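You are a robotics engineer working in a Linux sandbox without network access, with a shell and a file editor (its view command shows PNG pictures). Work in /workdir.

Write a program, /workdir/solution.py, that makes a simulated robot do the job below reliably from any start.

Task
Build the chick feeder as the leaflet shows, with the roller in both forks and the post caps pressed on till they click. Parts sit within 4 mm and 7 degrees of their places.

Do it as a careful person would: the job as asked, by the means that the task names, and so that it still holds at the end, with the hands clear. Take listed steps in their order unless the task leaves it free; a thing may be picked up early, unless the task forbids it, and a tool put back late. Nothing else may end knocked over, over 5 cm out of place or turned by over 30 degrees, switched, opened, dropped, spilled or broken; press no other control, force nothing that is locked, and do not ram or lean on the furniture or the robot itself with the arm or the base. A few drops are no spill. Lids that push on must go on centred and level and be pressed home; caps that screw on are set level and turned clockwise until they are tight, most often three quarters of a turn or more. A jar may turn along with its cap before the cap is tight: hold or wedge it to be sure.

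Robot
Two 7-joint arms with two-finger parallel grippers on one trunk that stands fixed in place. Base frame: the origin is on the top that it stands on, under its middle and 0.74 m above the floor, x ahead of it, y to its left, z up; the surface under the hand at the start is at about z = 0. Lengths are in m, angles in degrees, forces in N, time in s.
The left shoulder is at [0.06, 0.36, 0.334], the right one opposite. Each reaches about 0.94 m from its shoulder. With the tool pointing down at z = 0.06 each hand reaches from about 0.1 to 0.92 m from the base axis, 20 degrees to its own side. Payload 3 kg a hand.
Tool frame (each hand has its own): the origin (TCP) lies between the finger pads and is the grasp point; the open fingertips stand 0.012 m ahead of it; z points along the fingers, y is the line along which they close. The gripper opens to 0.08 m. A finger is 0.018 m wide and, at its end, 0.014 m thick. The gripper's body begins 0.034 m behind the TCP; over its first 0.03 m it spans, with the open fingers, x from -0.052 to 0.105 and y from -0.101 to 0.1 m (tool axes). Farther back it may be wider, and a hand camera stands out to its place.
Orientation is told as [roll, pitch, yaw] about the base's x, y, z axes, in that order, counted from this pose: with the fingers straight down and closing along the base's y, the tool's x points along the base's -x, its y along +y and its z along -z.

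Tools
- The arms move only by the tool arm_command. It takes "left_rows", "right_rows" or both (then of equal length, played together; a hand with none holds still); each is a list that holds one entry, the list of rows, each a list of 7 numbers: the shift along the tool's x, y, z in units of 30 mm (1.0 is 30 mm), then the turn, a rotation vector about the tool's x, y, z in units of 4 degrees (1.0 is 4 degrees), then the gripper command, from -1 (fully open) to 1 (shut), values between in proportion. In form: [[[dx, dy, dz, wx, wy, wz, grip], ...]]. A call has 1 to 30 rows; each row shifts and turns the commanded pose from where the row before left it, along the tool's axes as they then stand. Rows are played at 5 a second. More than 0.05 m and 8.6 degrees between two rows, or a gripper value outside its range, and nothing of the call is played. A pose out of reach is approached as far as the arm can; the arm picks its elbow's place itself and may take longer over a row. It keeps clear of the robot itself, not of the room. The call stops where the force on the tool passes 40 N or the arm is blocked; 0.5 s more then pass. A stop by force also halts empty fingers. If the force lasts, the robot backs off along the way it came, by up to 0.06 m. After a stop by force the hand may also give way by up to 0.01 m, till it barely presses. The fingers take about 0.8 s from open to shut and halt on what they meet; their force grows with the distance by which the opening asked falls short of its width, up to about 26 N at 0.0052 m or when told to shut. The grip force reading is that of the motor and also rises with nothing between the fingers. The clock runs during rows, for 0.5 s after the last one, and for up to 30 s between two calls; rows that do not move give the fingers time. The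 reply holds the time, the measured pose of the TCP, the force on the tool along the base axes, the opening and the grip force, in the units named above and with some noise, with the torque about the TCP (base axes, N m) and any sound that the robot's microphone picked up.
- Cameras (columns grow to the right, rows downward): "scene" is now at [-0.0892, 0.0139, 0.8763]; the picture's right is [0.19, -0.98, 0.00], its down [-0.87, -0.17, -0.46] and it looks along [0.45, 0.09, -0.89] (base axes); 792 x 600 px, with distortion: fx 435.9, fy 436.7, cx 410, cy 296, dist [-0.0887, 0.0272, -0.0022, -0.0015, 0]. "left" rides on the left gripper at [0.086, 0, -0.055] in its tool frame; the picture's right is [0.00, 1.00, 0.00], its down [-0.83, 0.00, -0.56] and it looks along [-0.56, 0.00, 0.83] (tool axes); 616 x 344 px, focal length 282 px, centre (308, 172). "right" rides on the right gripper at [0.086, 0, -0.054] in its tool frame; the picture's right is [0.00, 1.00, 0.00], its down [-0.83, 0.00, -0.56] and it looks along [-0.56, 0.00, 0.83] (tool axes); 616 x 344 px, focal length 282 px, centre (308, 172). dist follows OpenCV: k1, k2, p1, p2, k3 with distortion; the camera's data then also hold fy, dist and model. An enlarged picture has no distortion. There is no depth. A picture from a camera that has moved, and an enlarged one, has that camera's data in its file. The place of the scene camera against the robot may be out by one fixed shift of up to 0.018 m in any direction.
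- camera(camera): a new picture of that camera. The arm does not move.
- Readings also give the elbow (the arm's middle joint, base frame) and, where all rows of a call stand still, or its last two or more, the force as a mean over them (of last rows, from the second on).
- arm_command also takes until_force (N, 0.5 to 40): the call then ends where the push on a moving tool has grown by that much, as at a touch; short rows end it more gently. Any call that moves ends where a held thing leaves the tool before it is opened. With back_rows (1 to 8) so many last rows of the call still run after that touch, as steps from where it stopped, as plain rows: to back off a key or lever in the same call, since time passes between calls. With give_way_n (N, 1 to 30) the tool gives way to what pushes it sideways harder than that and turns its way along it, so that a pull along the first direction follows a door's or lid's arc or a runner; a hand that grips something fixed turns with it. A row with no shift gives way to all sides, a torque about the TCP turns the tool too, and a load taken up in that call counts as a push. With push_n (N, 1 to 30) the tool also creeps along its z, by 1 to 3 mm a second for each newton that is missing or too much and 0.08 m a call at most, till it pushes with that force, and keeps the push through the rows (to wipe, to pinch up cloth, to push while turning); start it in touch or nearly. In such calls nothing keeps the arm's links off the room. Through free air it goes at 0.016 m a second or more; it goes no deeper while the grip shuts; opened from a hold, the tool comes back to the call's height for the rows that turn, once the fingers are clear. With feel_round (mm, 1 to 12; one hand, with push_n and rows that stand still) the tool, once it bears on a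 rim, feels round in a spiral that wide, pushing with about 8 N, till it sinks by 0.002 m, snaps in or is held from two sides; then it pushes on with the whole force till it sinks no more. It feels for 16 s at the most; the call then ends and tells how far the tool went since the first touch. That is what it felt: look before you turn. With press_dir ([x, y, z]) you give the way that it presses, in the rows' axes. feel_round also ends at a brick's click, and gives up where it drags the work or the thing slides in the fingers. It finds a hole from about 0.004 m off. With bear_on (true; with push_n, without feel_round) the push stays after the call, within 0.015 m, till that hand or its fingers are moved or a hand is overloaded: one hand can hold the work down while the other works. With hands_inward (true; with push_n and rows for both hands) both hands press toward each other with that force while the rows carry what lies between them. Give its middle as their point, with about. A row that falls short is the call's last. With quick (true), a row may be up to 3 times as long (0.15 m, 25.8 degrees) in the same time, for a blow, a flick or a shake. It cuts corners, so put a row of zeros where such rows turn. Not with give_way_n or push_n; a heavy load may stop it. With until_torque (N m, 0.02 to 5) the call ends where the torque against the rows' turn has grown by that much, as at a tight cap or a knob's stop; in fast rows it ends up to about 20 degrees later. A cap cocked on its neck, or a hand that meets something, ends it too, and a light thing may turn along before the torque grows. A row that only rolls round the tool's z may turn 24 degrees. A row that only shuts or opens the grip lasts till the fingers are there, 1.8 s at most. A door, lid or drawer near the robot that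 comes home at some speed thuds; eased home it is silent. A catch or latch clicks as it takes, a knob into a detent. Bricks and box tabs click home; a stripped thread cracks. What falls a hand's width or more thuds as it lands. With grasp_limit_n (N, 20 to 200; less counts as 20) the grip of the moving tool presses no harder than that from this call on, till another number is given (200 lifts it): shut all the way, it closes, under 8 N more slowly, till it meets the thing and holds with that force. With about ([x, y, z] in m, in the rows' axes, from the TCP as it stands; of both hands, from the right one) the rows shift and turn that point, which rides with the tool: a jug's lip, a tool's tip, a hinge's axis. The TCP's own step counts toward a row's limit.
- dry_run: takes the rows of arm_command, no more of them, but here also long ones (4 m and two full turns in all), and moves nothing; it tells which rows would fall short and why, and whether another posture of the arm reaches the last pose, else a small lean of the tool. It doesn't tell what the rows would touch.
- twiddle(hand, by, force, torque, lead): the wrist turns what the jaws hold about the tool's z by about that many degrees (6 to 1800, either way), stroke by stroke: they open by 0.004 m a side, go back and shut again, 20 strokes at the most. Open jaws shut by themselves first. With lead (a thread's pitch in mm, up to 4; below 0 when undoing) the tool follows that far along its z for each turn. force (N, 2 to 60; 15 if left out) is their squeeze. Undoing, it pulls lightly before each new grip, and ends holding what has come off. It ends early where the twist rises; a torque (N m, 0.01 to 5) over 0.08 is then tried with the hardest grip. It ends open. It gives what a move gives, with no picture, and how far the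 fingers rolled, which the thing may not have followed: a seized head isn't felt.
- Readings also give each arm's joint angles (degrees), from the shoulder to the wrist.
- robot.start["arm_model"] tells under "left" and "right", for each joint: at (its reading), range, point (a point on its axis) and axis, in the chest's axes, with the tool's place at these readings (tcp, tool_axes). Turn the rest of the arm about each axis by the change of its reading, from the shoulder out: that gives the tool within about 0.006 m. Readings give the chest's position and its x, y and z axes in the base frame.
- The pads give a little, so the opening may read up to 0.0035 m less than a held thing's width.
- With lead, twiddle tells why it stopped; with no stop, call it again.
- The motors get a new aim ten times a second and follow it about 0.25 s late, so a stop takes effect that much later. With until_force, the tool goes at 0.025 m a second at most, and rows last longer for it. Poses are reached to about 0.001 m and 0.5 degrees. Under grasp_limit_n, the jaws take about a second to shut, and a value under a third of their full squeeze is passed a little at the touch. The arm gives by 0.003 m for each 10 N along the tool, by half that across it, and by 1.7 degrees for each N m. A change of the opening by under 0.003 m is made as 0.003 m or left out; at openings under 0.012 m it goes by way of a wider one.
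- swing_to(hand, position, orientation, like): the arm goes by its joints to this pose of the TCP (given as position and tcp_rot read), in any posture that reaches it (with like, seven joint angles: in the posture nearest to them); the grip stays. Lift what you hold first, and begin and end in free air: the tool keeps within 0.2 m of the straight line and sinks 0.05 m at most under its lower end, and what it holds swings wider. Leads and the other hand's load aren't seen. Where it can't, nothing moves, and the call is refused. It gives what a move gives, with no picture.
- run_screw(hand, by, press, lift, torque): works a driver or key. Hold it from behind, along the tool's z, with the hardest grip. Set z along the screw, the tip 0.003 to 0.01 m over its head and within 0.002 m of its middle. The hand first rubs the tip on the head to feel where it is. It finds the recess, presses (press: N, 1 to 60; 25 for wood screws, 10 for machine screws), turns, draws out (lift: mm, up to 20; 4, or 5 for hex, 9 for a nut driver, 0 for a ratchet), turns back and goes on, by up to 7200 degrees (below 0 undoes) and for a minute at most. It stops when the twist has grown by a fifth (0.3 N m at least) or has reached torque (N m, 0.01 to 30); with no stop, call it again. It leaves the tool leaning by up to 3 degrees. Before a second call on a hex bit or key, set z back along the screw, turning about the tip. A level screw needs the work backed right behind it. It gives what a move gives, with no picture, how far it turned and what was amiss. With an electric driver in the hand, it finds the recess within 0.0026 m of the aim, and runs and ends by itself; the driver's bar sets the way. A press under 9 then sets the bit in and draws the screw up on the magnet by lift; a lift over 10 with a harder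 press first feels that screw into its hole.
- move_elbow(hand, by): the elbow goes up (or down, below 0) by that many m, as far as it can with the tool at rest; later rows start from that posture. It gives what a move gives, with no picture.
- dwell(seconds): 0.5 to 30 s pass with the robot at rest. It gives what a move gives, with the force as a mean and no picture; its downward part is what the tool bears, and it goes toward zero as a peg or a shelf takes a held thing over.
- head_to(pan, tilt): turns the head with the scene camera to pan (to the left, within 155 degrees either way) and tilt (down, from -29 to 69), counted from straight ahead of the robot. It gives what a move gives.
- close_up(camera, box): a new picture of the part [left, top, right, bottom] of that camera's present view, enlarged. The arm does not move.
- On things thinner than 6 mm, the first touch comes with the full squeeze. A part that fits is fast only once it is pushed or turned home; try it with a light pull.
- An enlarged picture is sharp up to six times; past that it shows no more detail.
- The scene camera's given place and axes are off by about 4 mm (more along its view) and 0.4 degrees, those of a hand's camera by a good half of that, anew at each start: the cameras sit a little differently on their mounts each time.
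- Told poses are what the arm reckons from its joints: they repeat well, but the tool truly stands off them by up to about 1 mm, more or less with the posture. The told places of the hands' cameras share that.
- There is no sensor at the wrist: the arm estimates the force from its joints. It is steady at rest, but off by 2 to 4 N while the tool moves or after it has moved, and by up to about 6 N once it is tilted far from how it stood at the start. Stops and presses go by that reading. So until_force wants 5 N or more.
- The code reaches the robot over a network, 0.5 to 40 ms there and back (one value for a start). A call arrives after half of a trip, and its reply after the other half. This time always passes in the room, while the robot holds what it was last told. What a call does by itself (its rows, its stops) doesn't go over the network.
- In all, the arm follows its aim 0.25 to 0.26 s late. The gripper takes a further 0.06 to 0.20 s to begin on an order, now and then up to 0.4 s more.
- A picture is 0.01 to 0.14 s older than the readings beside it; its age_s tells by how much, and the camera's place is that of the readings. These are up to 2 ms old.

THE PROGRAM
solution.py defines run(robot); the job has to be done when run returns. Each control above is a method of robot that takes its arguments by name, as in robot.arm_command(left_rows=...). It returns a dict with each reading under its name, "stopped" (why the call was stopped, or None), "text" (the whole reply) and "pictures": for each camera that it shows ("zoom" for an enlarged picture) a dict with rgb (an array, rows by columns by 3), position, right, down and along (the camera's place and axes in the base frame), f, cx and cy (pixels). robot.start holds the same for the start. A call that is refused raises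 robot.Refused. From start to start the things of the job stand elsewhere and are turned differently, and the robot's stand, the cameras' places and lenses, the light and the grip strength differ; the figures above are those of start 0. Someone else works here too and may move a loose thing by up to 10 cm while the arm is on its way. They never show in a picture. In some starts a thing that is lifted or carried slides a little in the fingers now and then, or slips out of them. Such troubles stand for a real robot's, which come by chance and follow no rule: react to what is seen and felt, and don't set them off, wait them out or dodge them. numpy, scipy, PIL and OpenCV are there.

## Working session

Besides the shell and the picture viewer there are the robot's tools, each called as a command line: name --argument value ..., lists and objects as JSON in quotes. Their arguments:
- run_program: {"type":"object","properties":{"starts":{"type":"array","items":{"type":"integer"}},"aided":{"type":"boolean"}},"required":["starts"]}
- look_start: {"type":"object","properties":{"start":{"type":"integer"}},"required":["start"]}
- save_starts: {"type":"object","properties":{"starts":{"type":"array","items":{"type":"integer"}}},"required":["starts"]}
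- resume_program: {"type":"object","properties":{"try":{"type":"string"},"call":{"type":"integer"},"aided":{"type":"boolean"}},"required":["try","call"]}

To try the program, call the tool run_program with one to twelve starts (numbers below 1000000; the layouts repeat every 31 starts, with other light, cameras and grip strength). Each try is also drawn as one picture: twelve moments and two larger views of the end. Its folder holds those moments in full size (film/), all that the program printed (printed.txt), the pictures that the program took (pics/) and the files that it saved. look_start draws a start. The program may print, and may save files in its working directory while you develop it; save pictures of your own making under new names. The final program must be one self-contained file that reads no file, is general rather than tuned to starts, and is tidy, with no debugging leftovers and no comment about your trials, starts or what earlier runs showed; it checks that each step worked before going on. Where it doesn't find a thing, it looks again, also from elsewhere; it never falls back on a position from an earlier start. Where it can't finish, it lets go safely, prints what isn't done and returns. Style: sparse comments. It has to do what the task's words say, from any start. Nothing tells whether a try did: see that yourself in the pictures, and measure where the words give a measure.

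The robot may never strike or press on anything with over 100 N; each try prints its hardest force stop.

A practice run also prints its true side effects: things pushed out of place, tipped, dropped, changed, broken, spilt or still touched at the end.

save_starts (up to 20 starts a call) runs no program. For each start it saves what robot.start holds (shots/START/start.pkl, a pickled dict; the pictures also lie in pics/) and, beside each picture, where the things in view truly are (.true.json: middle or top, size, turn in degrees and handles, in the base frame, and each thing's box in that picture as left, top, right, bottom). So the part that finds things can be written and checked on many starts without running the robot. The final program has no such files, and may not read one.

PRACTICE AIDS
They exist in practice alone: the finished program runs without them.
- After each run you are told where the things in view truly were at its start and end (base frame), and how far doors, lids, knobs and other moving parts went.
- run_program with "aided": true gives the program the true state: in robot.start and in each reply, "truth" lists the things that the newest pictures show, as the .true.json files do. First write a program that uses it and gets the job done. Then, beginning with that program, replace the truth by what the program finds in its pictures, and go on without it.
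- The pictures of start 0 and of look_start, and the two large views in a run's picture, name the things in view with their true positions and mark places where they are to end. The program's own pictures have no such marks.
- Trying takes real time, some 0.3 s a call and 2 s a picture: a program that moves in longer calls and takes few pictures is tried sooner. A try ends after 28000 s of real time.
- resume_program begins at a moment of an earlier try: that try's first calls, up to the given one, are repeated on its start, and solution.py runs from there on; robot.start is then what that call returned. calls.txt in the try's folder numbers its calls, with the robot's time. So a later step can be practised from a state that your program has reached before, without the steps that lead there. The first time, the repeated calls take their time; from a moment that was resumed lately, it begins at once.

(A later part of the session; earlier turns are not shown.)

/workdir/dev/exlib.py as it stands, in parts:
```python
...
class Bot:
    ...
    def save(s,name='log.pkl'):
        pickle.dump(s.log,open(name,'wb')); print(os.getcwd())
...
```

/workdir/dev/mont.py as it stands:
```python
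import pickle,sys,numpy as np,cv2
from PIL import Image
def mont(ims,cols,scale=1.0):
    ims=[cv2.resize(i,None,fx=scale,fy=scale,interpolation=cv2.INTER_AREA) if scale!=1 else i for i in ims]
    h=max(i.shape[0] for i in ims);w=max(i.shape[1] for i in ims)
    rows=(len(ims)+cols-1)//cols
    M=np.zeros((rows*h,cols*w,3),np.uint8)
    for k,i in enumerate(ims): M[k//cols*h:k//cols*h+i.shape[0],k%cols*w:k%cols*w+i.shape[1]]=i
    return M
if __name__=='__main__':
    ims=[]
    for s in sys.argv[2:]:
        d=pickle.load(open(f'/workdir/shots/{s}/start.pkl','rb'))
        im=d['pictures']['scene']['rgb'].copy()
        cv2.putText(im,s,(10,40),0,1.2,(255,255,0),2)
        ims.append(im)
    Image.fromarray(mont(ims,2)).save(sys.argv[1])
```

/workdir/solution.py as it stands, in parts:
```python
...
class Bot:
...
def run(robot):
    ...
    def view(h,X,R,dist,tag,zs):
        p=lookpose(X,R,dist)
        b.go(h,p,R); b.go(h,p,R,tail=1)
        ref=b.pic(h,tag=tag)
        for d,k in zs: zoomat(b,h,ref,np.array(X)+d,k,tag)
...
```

View /workdir/dev/m.png

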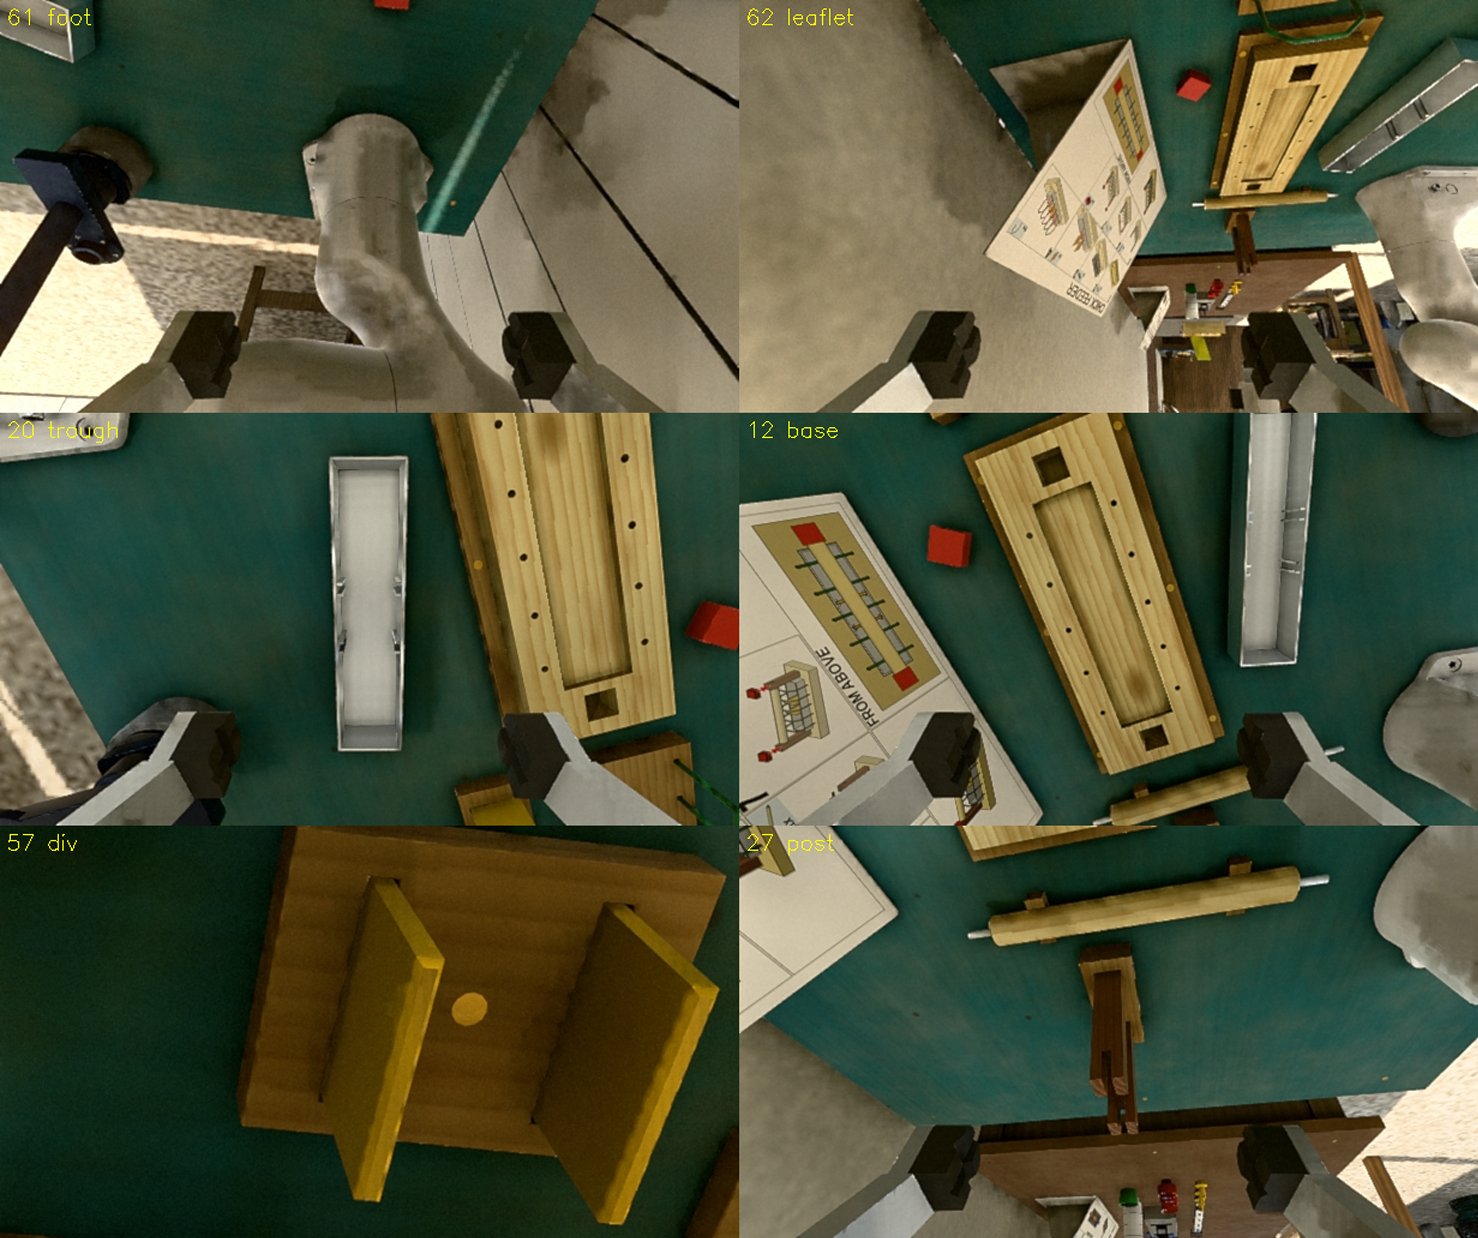

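```bash
cd /workdir; mkdir -p src; cat > src/a_head.py <<'E'
"""Builds the chick feeder: trough, dividers, hoops, posts, roller, caps.

Poses are 4x4 matrices in the base frame. Parts are found by colour, located by fitting
their edges to pictures, and measured again in the fingers just before they go in.
"""
import itertools

import cv2
import numpy as np
from scipy.spatial.transform import Rotation

MM = 0.001
DEG = np.pi / 180
HANDS = ("left", "right")
UP = np.array([0.0, 0.0, 1.0])


class Trouble(Exception):
    """A step did not work out."""


# ---------------------------------------------------------------- poses

def pose(position=(0, 0, 0), rotation=None):
    T = np.eye(4)
    T[:3, 3] = position
    if rotation is not None:
        T[:3, :3] = rotation
    return T


def turn(vector):
    return Rotation.from_rotvec(vector).as_matrix()


def spin(x=0.0, y=0.0, z=0.0):
    return pose(rotation=Rotation.from_euler("xyz", [x, y, z], degrees=True).as_matrix())


def shift(x=0.0, y=0.0, z=0.0):
    return pose((x, y, z))


def inverse(T):
    return pose(-T[:3, :3].T @ T[:3, 3], T[:3, :3].T)


def carry(T, points):
    return np.asarray(points, float) @ T[:3, :3].T + T[:3, 3]


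def nudged(T, delta):
    """T shifted by delta[:3] and turned about its own origin by delta[3:], in base axes."""
    return pose(T[:3, 3] + delta[:3], turn(delta[3:]) @ T[:3, :3])


def offset(A, B):
    """The nudge that takes A to B."""
    return np.r_[B[:3, 3] - A[:3, 3], Rotation.from_matrix(B[:3, :3] @ A[:3, :3].T).as_rotvec()]


def apart(A, B):
    """Distance in m and angle in degrees between two poses."""
    d = offset(A, B)
    return np.linalg.norm(d[:3]), np.linalg.norm(d[3:]) / DEG


def unit(v):
    v = np.asarray(v, float)
    return v / np.maximum(np.linalg.norm(v, axis=-1, keepdims=True), 1e-12)


def spread(mm, degrees, axes=None):
    """Covariance of a pose from its standard deviations along and about the given axes."""
    C = np.diag(np.r_[np.broadcast_to(mm, 3) * MM, np.broadcast_to(degrees, 3) * DEG] ** 2)
    if axes is None:
        return C
    A = np.kron(np.eye(2), axes[:3, :3])
    return A @ C @ A.T


def lever(arm):
    """Takes a nudge about one point to the same motion about the point that lies arm from it."""
    A = np.eye(6)
    A[:3, 3:] = np.cross(np.eye(3), arm).T
    return A


POINTING_DOWN = spin(y=180)
E
cat > dev/rect.py <<'E'
import pickle,numpy as np,cv2,sys
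from PIL import Image
L=pickle.load(open('/workdir/runs/006_start0/log.pkl','rb'))
def proj(p,X):
    d=np.asarray(X,float)-p['position']
    z=d@p['along']; return np.stack([p['cx']+p['f']*(d@p['right'])/z,p['cy']+p['f']*(d@p['down'])/z],-1)
out=[]
for i in (1,3,64):
    p=L[i]; s=0.00015
    ys,xs=np.meshgrid(np.arange(-0.18,0.02,s)*(1 if i!=3 else -1),np.arange(-0.035,0.07,s)*-1)
    u=proj(p,np.stack([xs+0.385,ys+0.09,0*xs+0.038],-1)).astype(np.float32)
    im=cv2.remap(p['rgb'],u[...,0],u[...,1],cv2.INTER_CUBIC)
    g=cv2.cvtColor(im,cv2.COLOR_RGB2GRAY).astype(float)
    row=g[200:260].mean(0); d=np.abs(np.gradient(cv2.GaussianBlur(row[None],(0,0),1.5)[0]))
    pk=[k for k in range(2,len(d)-2) if d[k]==d[max(0,k-5):k+6].max() and d[k]>0.8]
    print(i,'along',[(round(ys[0,k]*1000,1),round(d[k],1)) for k in pk])
    for c0 in (240,700):
        row=g[:,c0-30:c0+30].mean(1); d=np.abs(np.gradient(cv2.GaussianBlur(row[None],(0,0),1.5)[0]))
        pk=[k for k in range(2,len(d)-2) if d[k]==d[max(0,k-5):k+6].max() and d[k]>1.5]
        print(i,'across',[(round(xs[k,0]*1000,1),round(d[k],1)) for k in pk])
    n,lab,st,ce=cv2.connectedComponentsWithStats((g<0.55*np.median(g)).astype(np.uint8))
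    print([(np.round(np.interp(c[0],np.arange(ys.shape[1]),ys[0])*1000,1),np.round(np.interp(c[1],np.arange(xs.shape[0]),xs[:,0])*1000,1),round(2*np.sqrt(a[4]/np.pi)*s*1000,2)) for a,c in zip(st,ce) if 800<a[4]<3000])
E
python3 dev/rect.py | sed 's/np.float64//g'
```

```text
1 along [((-171.3), (1.7)), ((-169.6), (18.2)), ((-155.8), (15.5)), ((-154.0), (0.8)), ((-129.3), (17.8)), ((-120.3), (15.6)), ((-117.6), (3.3)), ((-115.3), (2.1)), ((-114.1), (2.0))]
1 across [((33.8), (2.6)), ((27.1), (2.1)), ((19.4), (2.4)), ((11.5), (13.7)), ((-14.9), (17.4)), ((-23.8), (2.1)), ((-33.7), (1.5)), ((-45.2), (1.7)), ((-61.6), (5.5)), ((-63.5), (5.4)), ((-65.9), (3.6)), ((-69.5), (3.9))]
1 across [((32.8), (3.0)), ((26.9), (15.2)), ((24.1), (3.9)), ((21.1), (2.2)), ((11.0), (3.3)), ((2.5), (2.4)), ((-6.2), (2.8)), ((-7.4), (1.5)), ((-17.0), (3.7)), ((-24.8), (1.7)), ((-25.7), (1.7)), ((-27.7), (2.4)), ((-30.1), (16.9)), ((-38.3), (2.5)), ((-48.2), (3.2)), ((-61.4), (5.0)), ((-63.5), (5.3)), ((-66.4), (3.3))]
[((-95.6), (-42.6), (5.71)), ((-47.6), (-42.5), (5.65)), ((0.4), (-42.5), (5.61))]
3 along [((171.4), (6.6)), ((170.1), (9.3)), ((156.3), (13.5)), ((154.5), (0.8)), ((149.7), (0.8)), ((147.6), (0.8)), ((145.2), (1.6)), ((143.1), (0.8)), ((129.9), (16.3)), ((120.9), (15.9)), ((118.2), (4.2)), ((116.1), (2.2)), ((113.4), (1.3)), ((111.6), (0.8))]
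3 across [((24.2), (3.2)), ((15.4), (3.2)), ((12.1), (8.6)), ((10.1), (2.6)), ((6.1), (1.9)), ((-14.6), (17.4)), ((-17.9), (2.1)), ((-31.3), (2.9)), ((-44.6), (3.0)), ((-58.0), (2.3)), ((-61.1), (3.3)), ((-62.9), (4.3)), ((-64.9), (2.3)), ((-66.1), (4.7)), ((-69.2), (4.6))]
3 across [((32.0), (1.7)), ((27.2), (13.4)), ((21.8), (2.4)), ((17.8), (1.7)), ((11.3), (2.6)), ((3.8), (3.2)), ((-23.5), (2.7)), ((-26.9), (2.8)), ((-29.9), (20.1)), ((-32.5), (3.6)), ((-43.6), (3.4)), ((-56.8), (2.2)), ((-61.3), (7.3)), ((-63.1), (2.3)), ((-66.2), (4.0))]
[((48.3), (-42.4), (5.63)), ((96.3), (-42.4), (5.65)), ((0.4), (-42.4), (5.62))]
64 along [((-175.2), (1.4)), ((-173.1), (24.0)), ((-159.4), (19.3)), ((-135.9), (1.0)), ((-132.6), (20.8)), ((-123.7), (10.7)), ((-121.8), (1.6))]
64 across [((31.0), (3.1)), ((24.2), (2.2)), ((16.6), (3.0)), ((8.8), (16.3)), ((1.4), (1.6)), ((-4.7), (4.0)), ((-17.9), (15.8)), ((-26.8), (2.7)), ((-36.8), (2.9)), ((-48.8), (2.3)), ((-64.6), (8.7)), ((-67.9), (3.4))]
64 across [((30.4), (2.8)), ((24.8), (10.3)), ((23.2), (2.3)), ((20.6), (2.5)), ((7.4), (2.9)), ((-1.4), (2.4)), ((-10.1), (2.7)), ((-21.2), (3.9)), ((-32.8), (10.6)), ((-40.7), (1.7)), ((-50.6), (3.6)), ((-64.0), (11.7)), ((-67.3), (2.7))]
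[((-2.3), (-44.4), (5.95)), ((-50.4), (-44.8), (5.97)), ((-98.5), (-45.2), (5.95))]
```

```bash
cd /workdir; cat > src/b_shapes.py <<'E'


# ---------------------------------------------------------------- shapes

def box(x, y, z):
    """A box from its extents in mm; one number stands for plus and minus that much."""
    span = np.array([(-e, e) if np.isscalar(e) else sorted(e) for e in (x, y, z)], float) * MM
    return span.mean(1), (span[:, 1] - span[:, 0]) / 2


def box_edges(solid):
    middle, half = solid
    corners = [np.array(s) for s in itertools.product((-1, 1), repeat=3)]
    return [(middle + half * a, middle + half * b)
            for a, b in itertools.combinations(corners, 2) if np.abs(a - b).sum() == 2]


def outline(points, closed=True):
    points = np.array(points, float) * MM
    return list(zip(points, np.roll(points, -1, 0)))[:None if closed else -1]


def rectangle(x, y, z, at=0.0):
    return outline([(at + a * x, b * y, z) for a, b in ((-1, -1), (1, -1), (1, 1), (-1, 1))])


def circle(x, y, z, radius):
    angles = np.arange(10) * np.pi / 5
    radius /= np.cos(np.pi / 10)
    return outline([(x + radius * np.cos(a), y + radius * np.sin(a), z) for a in angles])


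def along(a, b, step, margin=0.0):
    length = np.linalg.norm(b - a)
    count = max(1, int(round(length / step)))
    margin = min(margin / length, 0.3)
    return a + np.outer(margin + (1 - 2 * margin) * (np.arange(count) + 0.5) / count, b - a)


class Shape:
    """A part as boxes and round rods, with the edges that show in a picture."""

    def __init__(self, name, boxes=(), rods=(), edges=(), twins=(), step=4 * MM):
        self.name, self.boxes, self.rods = name, list(boxes), list(rods)
        self.twins = [np.eye(4)] + list(twins)
        lines = [(a, b, 0.0) for a, b in edges] + [(a, b, s * r) for a, b, r in rods for s in (-1, 1)]
        spots = [along(a, b, step, 0.5 * MM + abs(r) / 2) for a, b, r in lines]
        self.line = np.concatenate([[i] * len(s) for i, s in enumerate(spots)] or [[]]).astype(int)
        self.spots = np.vstack(spots or [np.zeros((0, 3))])
        self.tangent = np.array([unit(b - a) for a, b, _ in lines]).reshape(-1, 3)[self.line]
        self.radius = np.array([r for _, _, r in lines])[self.line]
        self.run = np.array([np.linalg.norm(b - a) / len(s) for (a, b, _), s in zip(lines, spots)])[self.line]

        self.blocks = [(pose(middle), half) for middle, half in self.boxes]
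        for a, b, r in self.rods:
            x = unit(b - a)
            y = unit(np.cross(np.eye(3)[np.argmin(np.abs(x))], x))
            frame = pose((a + b) / 2, np.column_stack([x, y, np.cross(x, y)]))
            self.blocks.append((frame, np.array([np.linalg.norm(b - a) / 2, r, r])))
        signs = np.array(list(itertools.product((-1, 1), repeat=3)))
        self.corners = np.vstack([carry(frame, signs * half) for frame, half in self.blocks])
        self.middle = (self.corners.min(0) + self.corners.max(0)) / 2
        self.half = np.ptp(self.corners, axis=0) / 2


HOOP_AT = np.arange(-2, 3) * 48.0
HOOP_SPAN = 42.0
DIVIDER_AT = (-24.0, 24.0)
POST_AT = (-143.0, 143.0)
BASE_HEIGHT = 38 * MM
HALF_TURN = [spin(z=180)]


def base_shape():
    """Origin in the middle of the top face, x along the board."""
    edges = rectangle(170, 60, 0) + rectangle(120.8, 28.8, 0)
    for x in POST_AT:
        edges += rectangle(13.5, 13.5, 0, at=x)
    for x, y in itertools.product(HOOP_AT, (-HOOP_SPAN, HOOP_SPAN)):
        edges += circle(x, y, 0, 3.0)
    return Shape("base", [box(170, 60, (-38, 0))], edges=edges, twins=HALF_TURN, step=6 * MM)


def trough_shape():
    """Origin in the middle of the underside, x along it."""
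    boxes = [box(120, 28, (0, 2))]
    edges = box_edges(box(120, 28, (0, 40))) + rectangle(118, 26, 40)
    for s in (-1, 1):
        boxes += [box(120, (26 * s, 28 * s), (0, 40)), box((118 * s, 120 * s), 28, (0, 40))]
    return Shape("trough", boxes, edges=edges, twins=HALF_TURN, step=5 * MM)


def divider_shape():
    """Origin in the middle of the lower edge, x through the plate."""
    plate = box(2.5, 25, (0, 58))
    over = shift(z=58 * MM) @ spin(x=180)
    return Shape("divider", [plate], edges=box_edges(plate), twins=HALF_TURN + [over, over @ spin(z=180)],
                 step=2.5 * MM)


def hoop_shape():
    """Origin between the tips of the legs, y from leg to leg."""
    half = [(0, HOOP_SPAN, 1.0), (0, HOOP_SPAN, 73.5), (0, 22, 93.5)]
    path = [(x, -y, z) for x, y, z in half] + half[::-1]
    return Shape("hoop", rods=[(a, b, 2.5 * MM) for a, b in outline(path, closed=False)], twins=HALF_TURN,
                 step=3 * MM)


def post_shape():
    """Origin in the middle of the foot, x along the slot of the fork."""
    slot, root = 4.0, 125.0
    boxes = [box(13, 13, (0, root))] + [box(13, (slot * s, 13 * s), (root, 145)) for s in (-1, 1)]
    face = [(-13, 0), (13, 0), (13, 145), (slot, 145), (slot, root), (-slot, root), (-slot, 145), (-13, 145)]
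    edges = [e for x in (-13, 13) for e in outline([(x, y, z) for y, z in face])]
    edges += [e for y, z in face for e in outline([(-13, y, z), (13, y, z)], closed=False)]
    return Shape("post", boxes, edges=edges, twins=HALF_TURN, step=3 * MM)


def roller_shape():
    """Origin in the middle, x along the axle."""
    def rod(a, b, radius):
        return np.array([a, 0, 0]) * MM, np.array([b, 0, 0]) * MM, radius * MM

    return Shape("roller", rods=[rod(-127, 127, 13), rod(-153, -127, 3), rod(127, 153, 3)], twins=HALF_TURN)


def cap_shape():
    """Origin in the middle of the open underside."""
    lid = box(17, 17, (0, 18))
    return Shape("cap", [lid], edges=box_edges(lid), twins=[spin(z=a) for a in (90, 180, 270)], step=2 * MM)


BASE, TROUGH, DIVIDER, HOOP = base_shape(), trough_shape(), divider_shape(), hoop_shape()
POST, ROLLER, CAP = post_shape(), roller_shape(), cap_shape()


class Solids:
    """Boxes in the room, for lines of sight and for clearance."""

    def __init__(self, placed=()):
        blocks = [(T @ frame, half) for shape, T in placed for frame, half in shape.blocks]
        self.axes = np.array([T[:3, :3] for T, _ in blocks]).reshape(-1, 3, 3)
        self.middle = np.array([T[:3, 3] for T, _ in blocks]).reshape(-1, 3)
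        self.half = np.array([half for _, half in blocks]).reshape(-1, 3)

    def local(self, points):
        return (points[None] - self.middle[:, None]) @ self.axes

    def hide(self, eye, points, grow=0.0):
        """Which of the points cannot be seen from the eye."""
        start = self.local(eye[None])
        way = self.local(points) - start
        way[np.abs(way) < 1e-9] = 1e-9
        half = self.half[:, None] + grow
        near, far = (-half - start) / way, (half - start) / way
        enter, leave = np.minimum(near, far).max(2), np.maximum(near, far).min(2)
        return ((enter < leave) & (enter < 1) & (leave > 0)).any(0)

    def distance(self, points):
        """From each point to the nearest box; below zero inside one."""
        if not len(self.half):
            return np.full(len(points), 1.0)
        beyond = np.abs(self.local(points)) - self.half[:, None]
        return (np.linalg.norm(np.maximum(beyond, 0), axis=2) + np.minimum(beyond.max(2), 0)).min(0)
E
cat > src/c_vision.py <<'E'


# ---------------------------------------------------------------- pictures and edge fitting

class View:
    """A picture without distortion, with its camera's pose and what stood in the way."""

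    def __init__(self, picture, camera, mend=None, blockers=()):
        self.camera, self.blockers = camera, list(blockers)
        self.f, self.centre = picture["f"], np.array([picture["cx"], picture["cy"]])
        rgb = np.ascontiguousarray(picture["rgb"])
        if "dist" in picture:
            lens = np.array([[self.f, 0, self.centre[0]], [0, picture["fy"], self.centre[1]], [0, 0, 1]])
            plain = lens.copy()
            plain[1, 1] = self.f
            rgb = cv2.undistort(rgb, lens, np.asarray(picture["dist"], float), None, plain)
        self.rgb = rgb
        self.size = np.array(rgb.shape[1::-1])
        axes = np.column_stack([picture[k] for k in ("right", "down", "along")])
        self.told = pose(picture["position"], Rotation.from_matrix(axes).as_matrix())
        self.T = self.told if mend is None else self.told @ mend
        self._smooth = None

    @property
    def eye(self):
        return self.T[:3, 3]

    def project(self, points):
        local = (np.asarray(points, float) - self.eye) @ self.T[:3, :3]
        depth = np.maximum(local[..., 2], 1e-4)
        return local[..., :2] / depth[..., None] * self.f + self.centre - 0.5, depth

    def rays(self, pixels):
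        flat = (np.asarray(pixels, float) + 0.5 - self.centre) / self.f
        return np.concatenate([flat, np.ones_like(flat[..., :1])], -1) @ self.T[:3, :3].T

    def at_height(self, pixels, z):
        rays = self.rays(pixels)
        return self.eye + rays * ((z - self.eye[2]) / np.minimum(rays[..., 2:], -1e-3))

    def shows(self, pixels, margin=2):
        return ((pixels > margin) & (pixels < self.size - 1 - margin)).all(-1)

    def sample(self, pixels):
        """Brightness and two colour differences at a grid of pixels."""
        if self._smooth is None:
            mix = np.array([[0.3, 0.5, 0.2], [0.9, -0.9, 0.0], [0.3, 0.3, -0.6]], np.float32)
            self._smooth = cv2.GaussianBlur(self.rgb.astype(np.float32), (0, 0), 0.8) @ mix.T
        pixels = pixels.astype(np.float32)
        return cv2.remap(self._smooth, pixels[..., 0], pixels[..., 1], cv2.INTER_LINEAR,
                         borderMode=cv2.BORDER_REPLICATE)


class Edges:
    """The colour steps that pictures show across the visible edges of a shape at one pose."""

    PEAKS = 5

    def __init__(self, shape, T, views, cov, others=()):
        own, rest = Solids([(shape, T)]), list(others)
        found = [self.gather(shape, T, view, cov, own, Solids(rest + view.blockers)) for view in views]
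        counts = [len(f[0]) for f in found]
        self.view = np.repeat(np.arange(len(views)), counts)
        self.slope, self.steps, self.strength, self.grain, self.weight, self.line, self.points = (
            np.concatenate(column) for column in zip(*found))

    def gather(self, shape, T, view, cov, own, rest):
        points, tangent = carry(T, shape.spots), shape.tangent @ T[:3, :3].T
        normal = unit(np.cross(tangent, points - view.eye))
        points = points + normal * shape.radius[:, None]
        normal = unit(np.cross(tangent, points - view.eye))
        sight = unit(points - view.eye)
        pixels, depth = view.project(points)
        length = np.linalg.norm(np.cross(tangent, sight), axis=1)
        keep = view.shows(pixels) & (length > 0.15)
        index = np.flatnonzero(keep)
        probe = points[index] + (normal * np.sign(shape.radius)[:, None] - 2 * sight)[index] * (
            0.42 * np.abs(shape.radius[index, None]))
        index = index[~own.hide(view.eye, probe, -0.15 * MM) & ~rest.hide(view.eye, points[index] - sight[index] * MM)]
        if not len(index):
            empty = np.zeros((0, self.PEAKS))
            return np.zeros((0, 6)), empty, empty, empty[:, 0], empty[:, 0], np.zeros(0, int), np.zeros((0, 3))
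        points, tangent, normal, pixels = points[index], tangent[index], normal[index], pixels[index]

        lengthwise = (view.project(points + tangent * 1e-4)[0] - pixels) / 1e-4
        across = unit(lengthwise)[:, ::-1] * (1, -1)
        scale = (((view.project(points + normal * 1e-4)[0] - pixels) / 1e-4) * across).sum(1)
        across, scale = across * np.sign(scale)[:, None], np.abs(scale)
        slope = np.hstack([normal, np.cross(points - T[:3, 3], normal)])
        reach = np.clip((3 * np.sqrt(((slope @ cov) * slope).sum(1)) + 0.7 * MM) * scale, 4, 120)
        ticks = np.arange(-int(reach.max()) - 2, int(reach.max()) + 3)

        line = pixels[:, None] + ticks[None, :, None] * across[:, None]
        stride = lengthwise * np.minimum(shape.run[index], 12 / np.linalg.norm(lengthwise, axis=1))[:, None]
        profile = np.mean([view.sample(line + k * stride[:, None]) for k in (-0.4, -0.2, 0, 0.2, 0.4)], axis=0)
        change = np.linalg.norm(profile[:, 2:] - profile[:, :-2], axis=2) / 2
        light = cv2.blur(profile[:, 1:-1, 0], (9, 1)) + 25
        left, middle, right = change[:, :-2], change[:, 1:-1], change[:, 2:]
        contrast = (middle / light[:, 1:-1]) ** 2
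        peak = (middle > left) & (middle >= right) & (np.abs(ticks[2:-2]) <= reach[:, None]) & view.shows(line[:, 2:-2], 1)
        strength = np.where(peak, contrast / (contrast + 0.035 ** 2), 0)
        place = ticks[2:-2] + np.clip(0.5 * (left - right) / np.minimum(left - 2 * middle + right, -1e-6), -0.5, 0.5)
        best = np.argsort(-strength, axis=1)[:, :self.PEAKS]
        steps = np.take_along_axis(place, best, 1) / scale[:, None]
        grain = np.hypot(0.12 * MM, 0.4 / scale)
        seen = shape.run[index] * length[index]
        weight = seen / np.sqrt(np.bincount(shape.line[index], seen)[shape.line[index]] * 10 * MM)
        return slope, steps, np.take_along_axis(strength, best, 1), grain, weight, shape.line[index], points

    def match(self, deltas, blur):
        """For each nudge and edge spot: the step that suits best, and how well."""
        miss = self.steps[None] - (deltas @ self.slope.T)[..., None]
        width = np.hypot(blur, 1.5 * self.grain)[None, :, None]
        fit = self.strength[None] * np.exp(-0.5 * (miss / width).astype(np.float32) ** 2)
        best = fit.argmax(2)[..., None]
        return np.take_along_axis(miss, best, 2)[..., 0], np.take_along_axis(fit, best, 2)[..., 0]

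    def solve(self, starts, blurs, mean, information):
        deltas = starts
        outer = (self.slope[:, :, None] * self.slope[:, None]).reshape(-1, 36)
        for blur in blurs:
            miss, fit = self.match(deltas, blur)
            weight = fit * self.weight / (self.grain ** 2 + blur ** 2)
            known = (weight @ outer).reshape(-1, 6, 6) + information
            pull = (weight * miss) @ self.slope + (mean - deltas) @ information
            deltas = deltas + np.linalg.solve(known, pull[..., None])[..., 0]
        score = self.match(deltas, blurs[-1])[1] @ self.weight
        score -= 0.05 * (((deltas - mean) @ information) * (deltas - mean)).sum(1)
        return deltas, score, known


class Fit:
    """The pose of a shape that suits the pictures best, from a guess and its covariance.

    `support` is the share of its visible edges that the pictures confirm.
    """

    def __init__(self, shape, guess, cov, views, others=(), tries=120):
        self.T, self.cov, self.support, self.seen = guess, cov, 0.0, 0.0
        self.supports = np.zeros(len(views))
        information = np.linalg.inv(cov)
        noise = np.random.default_rng(0).standard_normal((tries, 6))
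        noise[0] = 0
        for share, count in ((1.0, tries), (0.3, tries // 3), (0.05, 1)):
            edges = Edges(shape, self.T, views, cov * share ** 2, others)
            if len(edges.weight) < 4:
                return
            reach = np.sqrt(((edges.slope @ cov) * edges.slope).sum(1).mean()) * share
            starts = noise[:max(count, 1)] @ np.linalg.cholesky(cov).T * share
            mean = offset(self.T, guess)
            deltas, score, _ = edges.solve(starts, [0.5 * reach, 0.35 * reach, 0.25 * reach, 0.15 * reach], mean, information)
            deltas = deltas[np.argsort(-score)[:12]]
            deltas, score, known = edges.solve(deltas, [0.1 * reach, 0.05 * reach, 0, 0, 0], mean, information)
            best = score.argmax()
            self.T, self.cov = nudged(self.T, deltas[best]), np.linalg.inv(known[best])
        self.miss, self.fit = (a[0] for a in edges.match(deltas[best][None], 0.25 * MM))
        self.edges, self.seen = edges, edges.weight.sum()
        self.support = self.fit @ edges.weight / self.seen
        shares = np.bincount(edges.view, edges.weight, len(views))
        self.supports = np.bincount(edges.view, self.fit * edges.weight, len(views)) / np.maximum(shares, 1e-9)
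E
cat > dev/load.py <<'E'
import glob,os,pickle,numpy as np,cv2
from PIL import Image
_src=sorted(glob.glob('/workdir/src/*.py'))
for _f in _src: exec(compile(open(_f).read(),_f,'exec'),globals())
from mont import mont
np.set_printoptions(precision=3,suppress=True,linewidth=170)
def draw(view,shape,T,others=(),im=None,col=(255,0,255),gain=1.0):
    im=np.clip(view.rgb*gain,0,255).astype(np.uint8) if im is None else im
    e=Edges(shape,T,[view],spread(0.1,0.01),others)
    if len(e.points):
        px,_=view.project(e.points)
        for p in px: cv2.circle(im,(int(round(p[0]*16)),int(round(p[1]*16))),12,col,-1,cv2.LINE_AA,4)
    return im
def show(ims,cols=2,sc=1.0,name='/workdir/dev/m.png'):
    M=mont(ims,cols)
    if sc!=1: M=cv2.resize(M,None,fx=sc,fy=sc,interpolation=cv2.INTER_CUBIC if sc>1 else cv2.INTER_AREA)
    Image.fromarray(M).save(name)
def fmt(T):
    return '%s %s'%(np.round(T[:3,3]*1000,2),np.round(Rotation.from_matrix(T[:3,:3]).as_euler('xyz',degrees=True),2))
def sd(C): return np.round(np.sqrt(np.diag(C))/np.r_[[MM]*3,[DEG]*3],2)
E
cat > dev/t1.py <<'E'
from load import *
import time
L=pickle.load(open('/workdir/runs/006_start0/log.pkl','rb'))
B=pose((0.385,0.09,0.038))@spin(z=90)
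ims=[]
for g in ([0,1,2,3],[4,5,6,7],[8,9,10,11],[12,13,14,15],[33,34,35,36],[37,38,39,40],[41,42,43,44],[45,46,47,48],[63,64,65]):
    vs=[View(L[i],L[i]['cam']) for i in g]
    t=time.time()
    f=Fit(BASE,B,spread(3,0.5),vs[1:])
    print(g,fmt(f.T),sd(f.cov),'%.2f'%f.support,f.supports,'%.2fs'%(time.time()-t))
    for v in vs:
        f1=Fit(BASE,f.T,spread(0.5,[0.01,0.01,0.01]),[v]); print('     ',offset(f.T,f1.T)[:3]*1000,'%.2f'%f1.support,end='')
    print()
    e=f.edges
    # outward miss per line
    out=[]
    for l in range(16):
        m=(e.line==l)&(f.fit>0.3)
        if m.sum()>2:
            c=f.T[:3,3] if l<8 else carry(f.T,[POST_AT[(l-8)//4]*MM,0,0])
            t_=BASE.tangent[BASE.line==l][0]@f.T[:3,:3].T; o=np.cross(t_,UP)
            out.append('%d:%.2f'%(l,np.median(f.miss[m]/(e.slope[m,:3]@o))*1000))
    m=(e.line>=16)&(f.fit>0.3)
    print('    ',' '.join(out))
    ims.append(draw(vs[1],BASE,f.T))
show(ims[:4],2,1.2)
E
cd dev; python3 t1.py
```

```text
[0, 1, 2, 3] [383.76  90.51  37.77] [ 0.29  0.03 89.93] [0.04 0.05 0.09 0.06 0.1  0.02] 0.64 [0.652 0.607 0.657] 0.18s
      [-0.037 -0.01   0.197] 0.71      [ 0.019 -0.02  -0.027] 0.65      [-0.017  0.002 -0.033] 0.61      [ 0.005 -0.001  0.014] 0.66
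     0:0.22 1:0.11 2:0.07 3:0.12 4:-0.13 5:-0.14 6:-0.10 7:-0.12 8:-0.22 9:-0.21 10:-0.29 11:-0.25 12:-0.14 13:-0.26 14:-0.26 15:-0.23
[4, 5, 6, 7] [385.45  92.19  37.61] [-0.03 -0.07 89.9 ] [0.04 0.06 0.15 0.06 0.16 0.02] 0.65 [0.704 0.599 0.633] 0.09s
      [ 0.058  0.051 -0.006] 0.71      [0.009 0.036 0.033] 0.70      [-0.014  0.033  0.025] 0.60      [ 0.004 -0.014  0.037] 0.63
     0:0.14 2:0.14 3:0.13 4:-0.11 5:-0.09 6:-0.10 7:-0.09 8:-0.30 9:-0.14 10:-0.35 11:-0.46 13:-0.09 14:-0.26 15:-0.37
[8, 9, 10, 11] [385.55  91.88  36.25] [-0.04 -0.06 89.92] [0.04 0.23 0.15 0.03 0.06 0.02] 0.74 [0.762 0.734 0.721] 0.14s
      [ 0.047  0.025 -0.022] 0.75      [ 0.    -0.117 -0.036] 0.76      [ 0.    -0.001 -0.021] 0.73      [0.    0.051 0.047] 0.72
     0:0.21 1:0.10 2:0.19 3:0.22 4:-0.05 5:-0.10 6:-0.03 7:-0.39 8:-0.35 9:-0.76 10:-0.44 11:-0.89 12:-0.29 13:-0.36 14:-0.26 15:-0.28
[12, 13, 14, 15] [384.93  88.75  37.54] [ 0.08  0.14 89.94] [0.04 0.05 0.12 0.06 0.16 0.02] 0.65 [0.716 0.569 0.686] 0.09s
      [ 0.018 -0.017  0.047] 0.73      [0.001 0.004 0.074] 0.72      [ 0.041 -0.007 -0.118] 0.57      [-0.043  0.085 -0.1  ] 0.69
     0:0.11 1:0.19 2:0.09 3:0.12 4:-0.14 5:-0.18 6:-0.14 7:-0.10 8:-0.22 9:-0.24 10:-0.23 11:-0.24 12:-0.28 13:-0.31 14:-0.30 15:-0.26
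[33, 34, 35, 36] [386.06  90.3   40.87] [ 0.08 -0.03 89.9 ] [0.04 0.05 0.09 0.06 0.1  0.03] 0.61 [0.627 0.593 0.623] 0.12s
      [-0.07   0.029  0.29 ] 0.69      [0.009 0.016 0.04 ] 0.63      [-0.006 -0.007 -0.04 ] 0.59      [-0.008 -0.003  0.029] 0.62
     0:0.37 1:0.17 2:0.07 3:0.12 4:-0.14 5:-0.17 6:-0.09 7:-0.13 8:-0.23 9:-0.23 10:-0.34 11:-0.31 12:-0.21 13:-0.28 14:-0.31 15:-0.26
[37, 38, 39, 40] [384.32  90.62  40.86] [-0.03 -0.04 89.89] [0.04 0.05 0.12 0.06 0.16 0.02] 0.64 [0.649 0.585 0.69 ] 0.09s
      [ 0.043  0.115 -0.035] 0.70      [0.002 0.005 0.091] 0.65      [-0.008  0.019 -0.112] 0.59      [ 0.004  0.033 -0.03 ] 0.69
     0:0.12 1:0.19 2:0.08 3:0.12 4:-0.17 5:-0.11 6:-0.12 7:-0.25 8:-0.35 9:-0.31 10:-0.29 11:-0.26 12:-0.44 13:-0.26 14:-0.35 15:-0.13
[41, 42, 43, 44] [383.82  88.88  41.03] [ 0.16 -0.08 89.97] [0.04 0.23 0.14 0.03 0.06 0.03] 0.72 [0.709 0.717 0.744] 0.12s
      [ 0.015 -0.024 -0.006] 0.75      [ 0.022 -0.153  0.201] 0.71      [-0.021 -0.043 -0.039] 0.72      [-0.009  0.122 -0.047] 0.74
     0:0.23 1:0.32 2:0.16 3:0.05 4:-0.10 5:-0.75 6:-0.04 7:0.14 8:-0.37 9:-0.26 10:-0.31 11:-0.42 12:-0.46 13:-0.84 14:-0.48 15:-0.73
[45, 46, 47, 48] [383.28  89.42  40.88] [-0.03  0.03 89.9 ] [0.04 0.05 0.1  0.06 0.14 0.02] 0.64 [0.649 0.613 0.661] 0.07s
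      [-0.034  0.005  0.153] 0.72      [-0.002  0.027  0.078] 0.65      [-0.009 -0.017 -0.064] 0.61      [ 0.021 -0.003  0.059] 0.66
     0:0.15 1:0.22 2:0.21 3:0.08 4:-0.16 5:-0.16 6:-0.11 7:-0.11 8:-0.33 9:-0.25 10:-0.22 11:-0.26 12:-0.35 13:-0.27 14:-0.21 15:-0.29
[63, 64, 65] [380.24  86.98  39.54] [ 1.27 -0.15 89.59] [0.16 0.04 0.27 0.09 0.09 0.05] 0.66 [0.668 0.645] 0.08s
      [ 0.255 -0.055  0.179] 0.89      [-0.069 -0.014  0.097] 0.67      [ 0.119  0.055 -0.193] 0.65
     1:-0.02 2:0.21 3:0.05 4:0.56 5:-0.04 6:-0.11 7:0.04 8:0.32 9:-0.15 10:-0.33 11:-0.10 12:0.45 13:-0.18 14:-0.44 15:-0.10
```

```bash
cd /workdir; python3 - <<'E'
import re
s=open('src/c_vision.py').read()
s=s.replace("""            self._smooth = cv2.GaussianBlur(self.rgb.astype(np.float32), (0, 0), 0.8) @ mix.T""","""            self._smooth = cv2.GaussianBlur((self.rgb.astype(np.float32) / 255) ** GAM, (0, 0), 0.8) @ mix.T""")
s=s.replace("light = cv2.blur(profile[:, 1:-1, 0], (9, 1)) + 25","light = GAM * (cv2.blur(profile[:, 1:-1, 0], (9, 1)) ** (1 / GAM) + 0.1) ** GAM")
s=s.replace("class View:","GAM = 2.2\n\n\nclass View:")
open('src/c_vision.py','w').write(s)
E
cd dev; for g in 1.6 2.2; do sed -i "s/^GAM = .*/GAM = $g/" ../src/c_vision.py; echo GAM $g; python3 t1.py | awk 'NR%3!=2' | head -8 | cut -c1-170; done
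```

```text
GAM 1.6
[0, 1, 2, 3] [383.77  90.51  37.76] [ 0.32  0.03 89.92] [0.04 0.05 0.09 0.05 0.1  0.02] 0.64 [0.659 0.611 0.661] 0.19s
     0:0.19 1:0.08 2:0.07 3:0.08 4:-0.10 5:-0.10 6:-0.07 7:-0.07 8:-0.19 9:-0.18 10:-0.24 11:-0.21 12:-0.13 13:-0.21 14:-0.14 15:-0.19
[4, 5, 6, 7] [385.44  92.2   37.59] [-0.02 -0.09 89.9 ] [0.04 0.06 0.14 0.06 0.16 0.02] 0.66 [0.718 0.599 0.648] 0.10s
     0:0.12 2:0.11 3:0.08 4:-0.08 5:-0.07 6:-0.08 7:-0.01 8:-0.23 9:-0.13 10:-0.25 11:-0.35 12:-0.21 13:-0.07 14:-0.23 15:-0.32
[8, 9, 10, 11] [385.55  91.73  36.15] [-0.05 -0.05 89.92] [0.04 0.23 0.15 0.03 0.06 0.02] 0.75 [0.774 0.746 0.728] 0.14s
     0:0.20 1:0.10 2:0.19 3:0.12 4:-0.02 5:-0.08 6:-0.00 7:-0.23 8:-0.25 9:-0.60 10:-0.29 11:-0.68 12:-0.23 13:-0.26 14:-0.18 15:-0.23
[12, 13, 14, 15] [384.93  88.76  37.49] [ 0.09  0.15 89.93] [0.04 0.05 0.11 0.06 0.16 0.02] 0.66 [0.72  0.568 0.701] 0.09s
     0:0.09 1:0.12 2:0.07 3:0.10 4:-0.09 5:-0.11 6:-0.11 7:-0.06 8:-0.18 9:-0.19 10:-0.16 11:-0.19 12:-0.24 13:-0.19 14:-0.20 15:-0.23
GAM 2.2
[0, 1, 2, 3] [383.78  90.52  37.75] [ 0.34  0.03 89.92] [0.04 0.05 0.09 0.05 0.1  0.02] 0.64 [0.658 0.61  0.659] 0.15s
     0:0.17 1:0.06 2:0.06 3:0.05 4:-0.07 5:-0.07 6:-0.05 7:-0.03 8:-0.16 9:-0.15 10:-0.19 11:-0.17 12:-0.12 13:-0.16 14:-0.08 15:-0.16
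[4, 5, 6, 7] [385.44  92.21  37.57] [-0.02 -0.09 89.9 ] [0.04 0.06 0.14 0.06 0.16 0.02] 0.66 [0.72  0.596 0.66 ] 0.09s
     0:0.10 2:0.08 3:0.04 4:-0.06 5:-0.07 6:-0.05 7:0.05 8:-0.18 9:-0.12 10:-0.18 11:-0.27 12:-0.16 13:-0.06 14:-0.18 15:-0.28
[8, 9, 10, 11] [385.55  91.67  36.11] [-0.05 -0.04 89.92] [0.04 0.23 0.15 0.03 0.06 0.02] 0.75 [0.771 0.745 0.726] 0.14s
     0:0.18 1:0.10 2:0.18 3:0.01 4:-0.00 5:-0.07 6:0.02 7:-0.12 8:-0.19 9:-0.44 10:-0.20 11:-0.55 12:-0.18 13:-0.19 14:-0.14 15:-0.19
[12, 13, 14, 15] [384.94  88.76  37.46] [ 0.11  0.15 89.93] [0.04 0.05 0.11 0.06 0.16 0.02] 0.65 [0.715 0.558 0.7  ] 0.09s
     0:0.06 1:0.07 2:0.05 3:0.08 4:-0.07 5:-0.07 6:-0.09 7:-0.03 8:-0.16 9:-0.16 10:-0.12 11:-0.15 12:-0.21 13:-0.13 14:-0.13 15:-0.19
```

```bash
cd /workdir; python3 - <<'E'
s=open('src/c_vision.py').read()
s=s.replace("GAM = 2.2\n\n\n","GAMMA = 2.2\n\n\n").replace("** GAM,","** GAMMA,").replace("light = GAM * (cv2.blur(profile[:, 1:-1, 0], (9, 1)) ** (1 / GAM) + 0.1) ** GAM","light = GAMMA * (cv2.blur(profile[:, 1:-1, 0], (9, 1)) ** (1 / GAMMA) + 0.1) ** GAMMA")
s+='''

class Mounts:
    """How the cameras truly sit and where the base is, from every sighting of the base so far."""

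    CAMERAS = ("left", "right", "scene")

    def __init__(self):
        self.sightings = []
        self.mend = {camera: np.eye(4) for camera in self.CAMERAS}
        self.base = None

    def add(self, view, fit):
        seen = view.told @ inverse(view.T) @ fit.T
        self.sightings.append((view.camera, view.told, seen, fit.cov))
        level = pose((*seen[:2, 3], BASE_HEIGHT)) @ spin(z=np.arctan2(seen[1, 0], seen[0, 0]) / DEG)
        priors = [spread(1.8, 0.25), spread(1.8, 0.25), spread(12, 0.7), spread((100, 100, 0.5), (0.03, 0.03, 10))]
        known, pull = np.zeros((24, 24)), np.zeros(24)
        for i, prior in enumerate(priors):
            known[6 * i:6 * i + 6, 6 * i:6 * i + 6] = np.linalg.inv(prior)
        for camera, told, seen, cov in self.sightings:
            arm = lever(seen[:3, 3] - told[:3, 3])
            slope = np.zeros((6, 24))
            i = 6 * self.CAMERAS.index(camera)
            slope[:, i:i + 6] = -arm @ np.kron(np.eye(2), told[:3, :3])
            slope[:, 18:] = np.eye(6)
            weight = np.linalg.inv(4 * cov + arm @ spread(0.4, 0.06) @ arm.T)
            known += slope.T @ weight @ slope
            pull += slope.T @ weight @ offset(level, seen)
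        solution = np.linalg.solve(known, pull).reshape(4, 6)
        self.mend = {camera: nudged(np.eye(4), delta) for camera, delta in zip(self.CAMERAS, solution)}
        self.base = nudged(level, solution[3])
'''
open('src/c_vision.py','w').write(s)
s=open('src/b_shapes.py').read()
s=s.replace("rectangle(13.5, 13.5","rectangle(13.4, 13.4")
open('src/b_shapes.py','w').write(s)
E
cat > dev/t2.py <<'E'
from load import *
import time
L=pickle.load(open('/workdir/runs/006_start0/log.pkl','rb'))
B=pose((0.385,0.09,0.038))@spin(z=90)
M=Mounts()
G=([0,1,2,3],[4,5,6,7],[8,9,10,11],[12,13,14,15],[33,34,35,36],[37,38,39,40],[41,42,43,44],[45,46,47,48],[63,64,65])
V=lambda g:[View(L[i],L[i]['cam'],M.mend[L[i]['cam']]) for i in g]
for g in G:
    vs=V(g); f=Fit(BASE,B,spread(3,0.5),vs[1:]); M.add(vs[1],f)
    print(fmt(M.base),'|',fmt(M.mend[vs[0].camera]))
for g in G:
    vs=V(g); f=Fit(BASE,B,spread(3,0.5),vs[1:]); print(fmt(f.T))
ims=[]
def part(shape,T,g,cov,show_,others=(),gain=1.3):
    vs=V(g); f=Fit(shape,T,cov,vs,others); print(shape.name,fmt(f.T),sd(f.cov),'%.2f'%f.support,f.supports)
    for i in show_: ims.append(draw(V([i])[0],shape,f.T,others,gain=gain))
    return f
f=part(TROUGH,pose((0.217,0.078,0))@spin(z=73),range(16,24),spread(2,1),[22,17])
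f=part(POST,pose((0.375,0.405,0.003))@spin(z=90),range(24,30),spread(2,1),[28,29],gain=2)
f=part(ROLLER,pose((0.34,0.335,0.017)),range(30,33),spread(2,[0.01,0.3,1]),[31,32])
f=part(HOOP,pose((0.415,-0.326,0.004))@spin(z=90),range(49,56),spread(2,2),[50,53],gain=2)
show(ims,2,1.25)
E
cd dev; python3 t2.py
```

```text
[384.86  90.67  38.01] [ 0.    0.   89.92] | [ 0.   -0.02  0.06] [-0.19  0.02  0.01]
[385.49  90.63  38.  ] [ 0.    0.   89.91] | [-0.05  0.72  0.24] [-0.16  0.02  0.01]
[385.61  90.6   37.86] [ 0.    0.01 89.97] | [-0.05  1.17  0.34] [-0.1   0.02 -0.05]
[385.58  90.58  37.85] [ 0.    0.01 89.97] | [-0.09  1.16  0.29] [-0.11  0.02 -0.05]
[385.6   90.6   37.99] [ 0.    0.01 89.96] | [ 0.36 -1.34  2.36] [-0.   -0.02 -0.06]
[385.46  90.34  37.88] [ 0.01  0.01 89.95] | [-0.38 -1.16  2.53] [ 0.04 -0.03 -0.07]
[385.38  90.28  37.89] [ 0.01  0.02 89.94] | [-0.48 -1.12  2.51] [ 0.07 -0.06 -0.07]
[385.3   90.11  37.79] [ 0.01  0.01 89.96] | [-0.77 -1.43  2.55] [ 0.07 -0.05 -0.08]
[385.3   90.11  37.8 ] [ 0.01  0.01 89.96] | [-5.15 14.7   4.74] [ 1.11  0.21 -0.51]
[385.55  90.35  37.97] [ 0.24  0.02 89.96]
[385.27  90.45  37.85] [-0.03 -0.01 89.94]
[385.43  90.43  37.58] [-0.04  0.04 89.96]
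[385.72  90.38  37.56] [ 0.09  0.07 89.97]
[385.22  89.27  37.84] [ 0.17  0.03 89.96]
[385.34  89.74  37.8 ] [-0.08  0.02 89.95]
[384.9   90.29  37.92] [ 0.08 -0.02 89.98]
[384.71  89.77  37.91] [-0.15  0.01 89.96]
[385.65  90.18  37.8 ] [ 1.14 -0.07 90.02]
trough [217.24  77.85  -0.52] [-1.12 -0.04 73.2 ] [0.07 0.05 0.09 0.1  0.12 0.02] 0.65 [0.626 0.482 0.6   0.582 0.693 0.713 0.807 0.741]
post [375.4  405.75   2.8 ] [ 0.09  0.03 89.74] [0.19 0.21 0.14 0.14 0.08 0.18] 0.56 [0.397 0.699 0.387 0.604 0.615 0.547]
roller [340.   335.76  16.88] [-0.    0.01 -0.07] [2.   0.23 0.92 0.01 0.27 0.07] 0.83 [0.79  0.888 0.85 ]
hoop [ 415.96 -322.54    2.63] [ 0.22 -3.51 90.66] [0.16 0.17 0.07 0.12 0.18 0.1 ] 0.54 [0.443 0.451 0.518 0.612 0.596 0.634 0.621]
```

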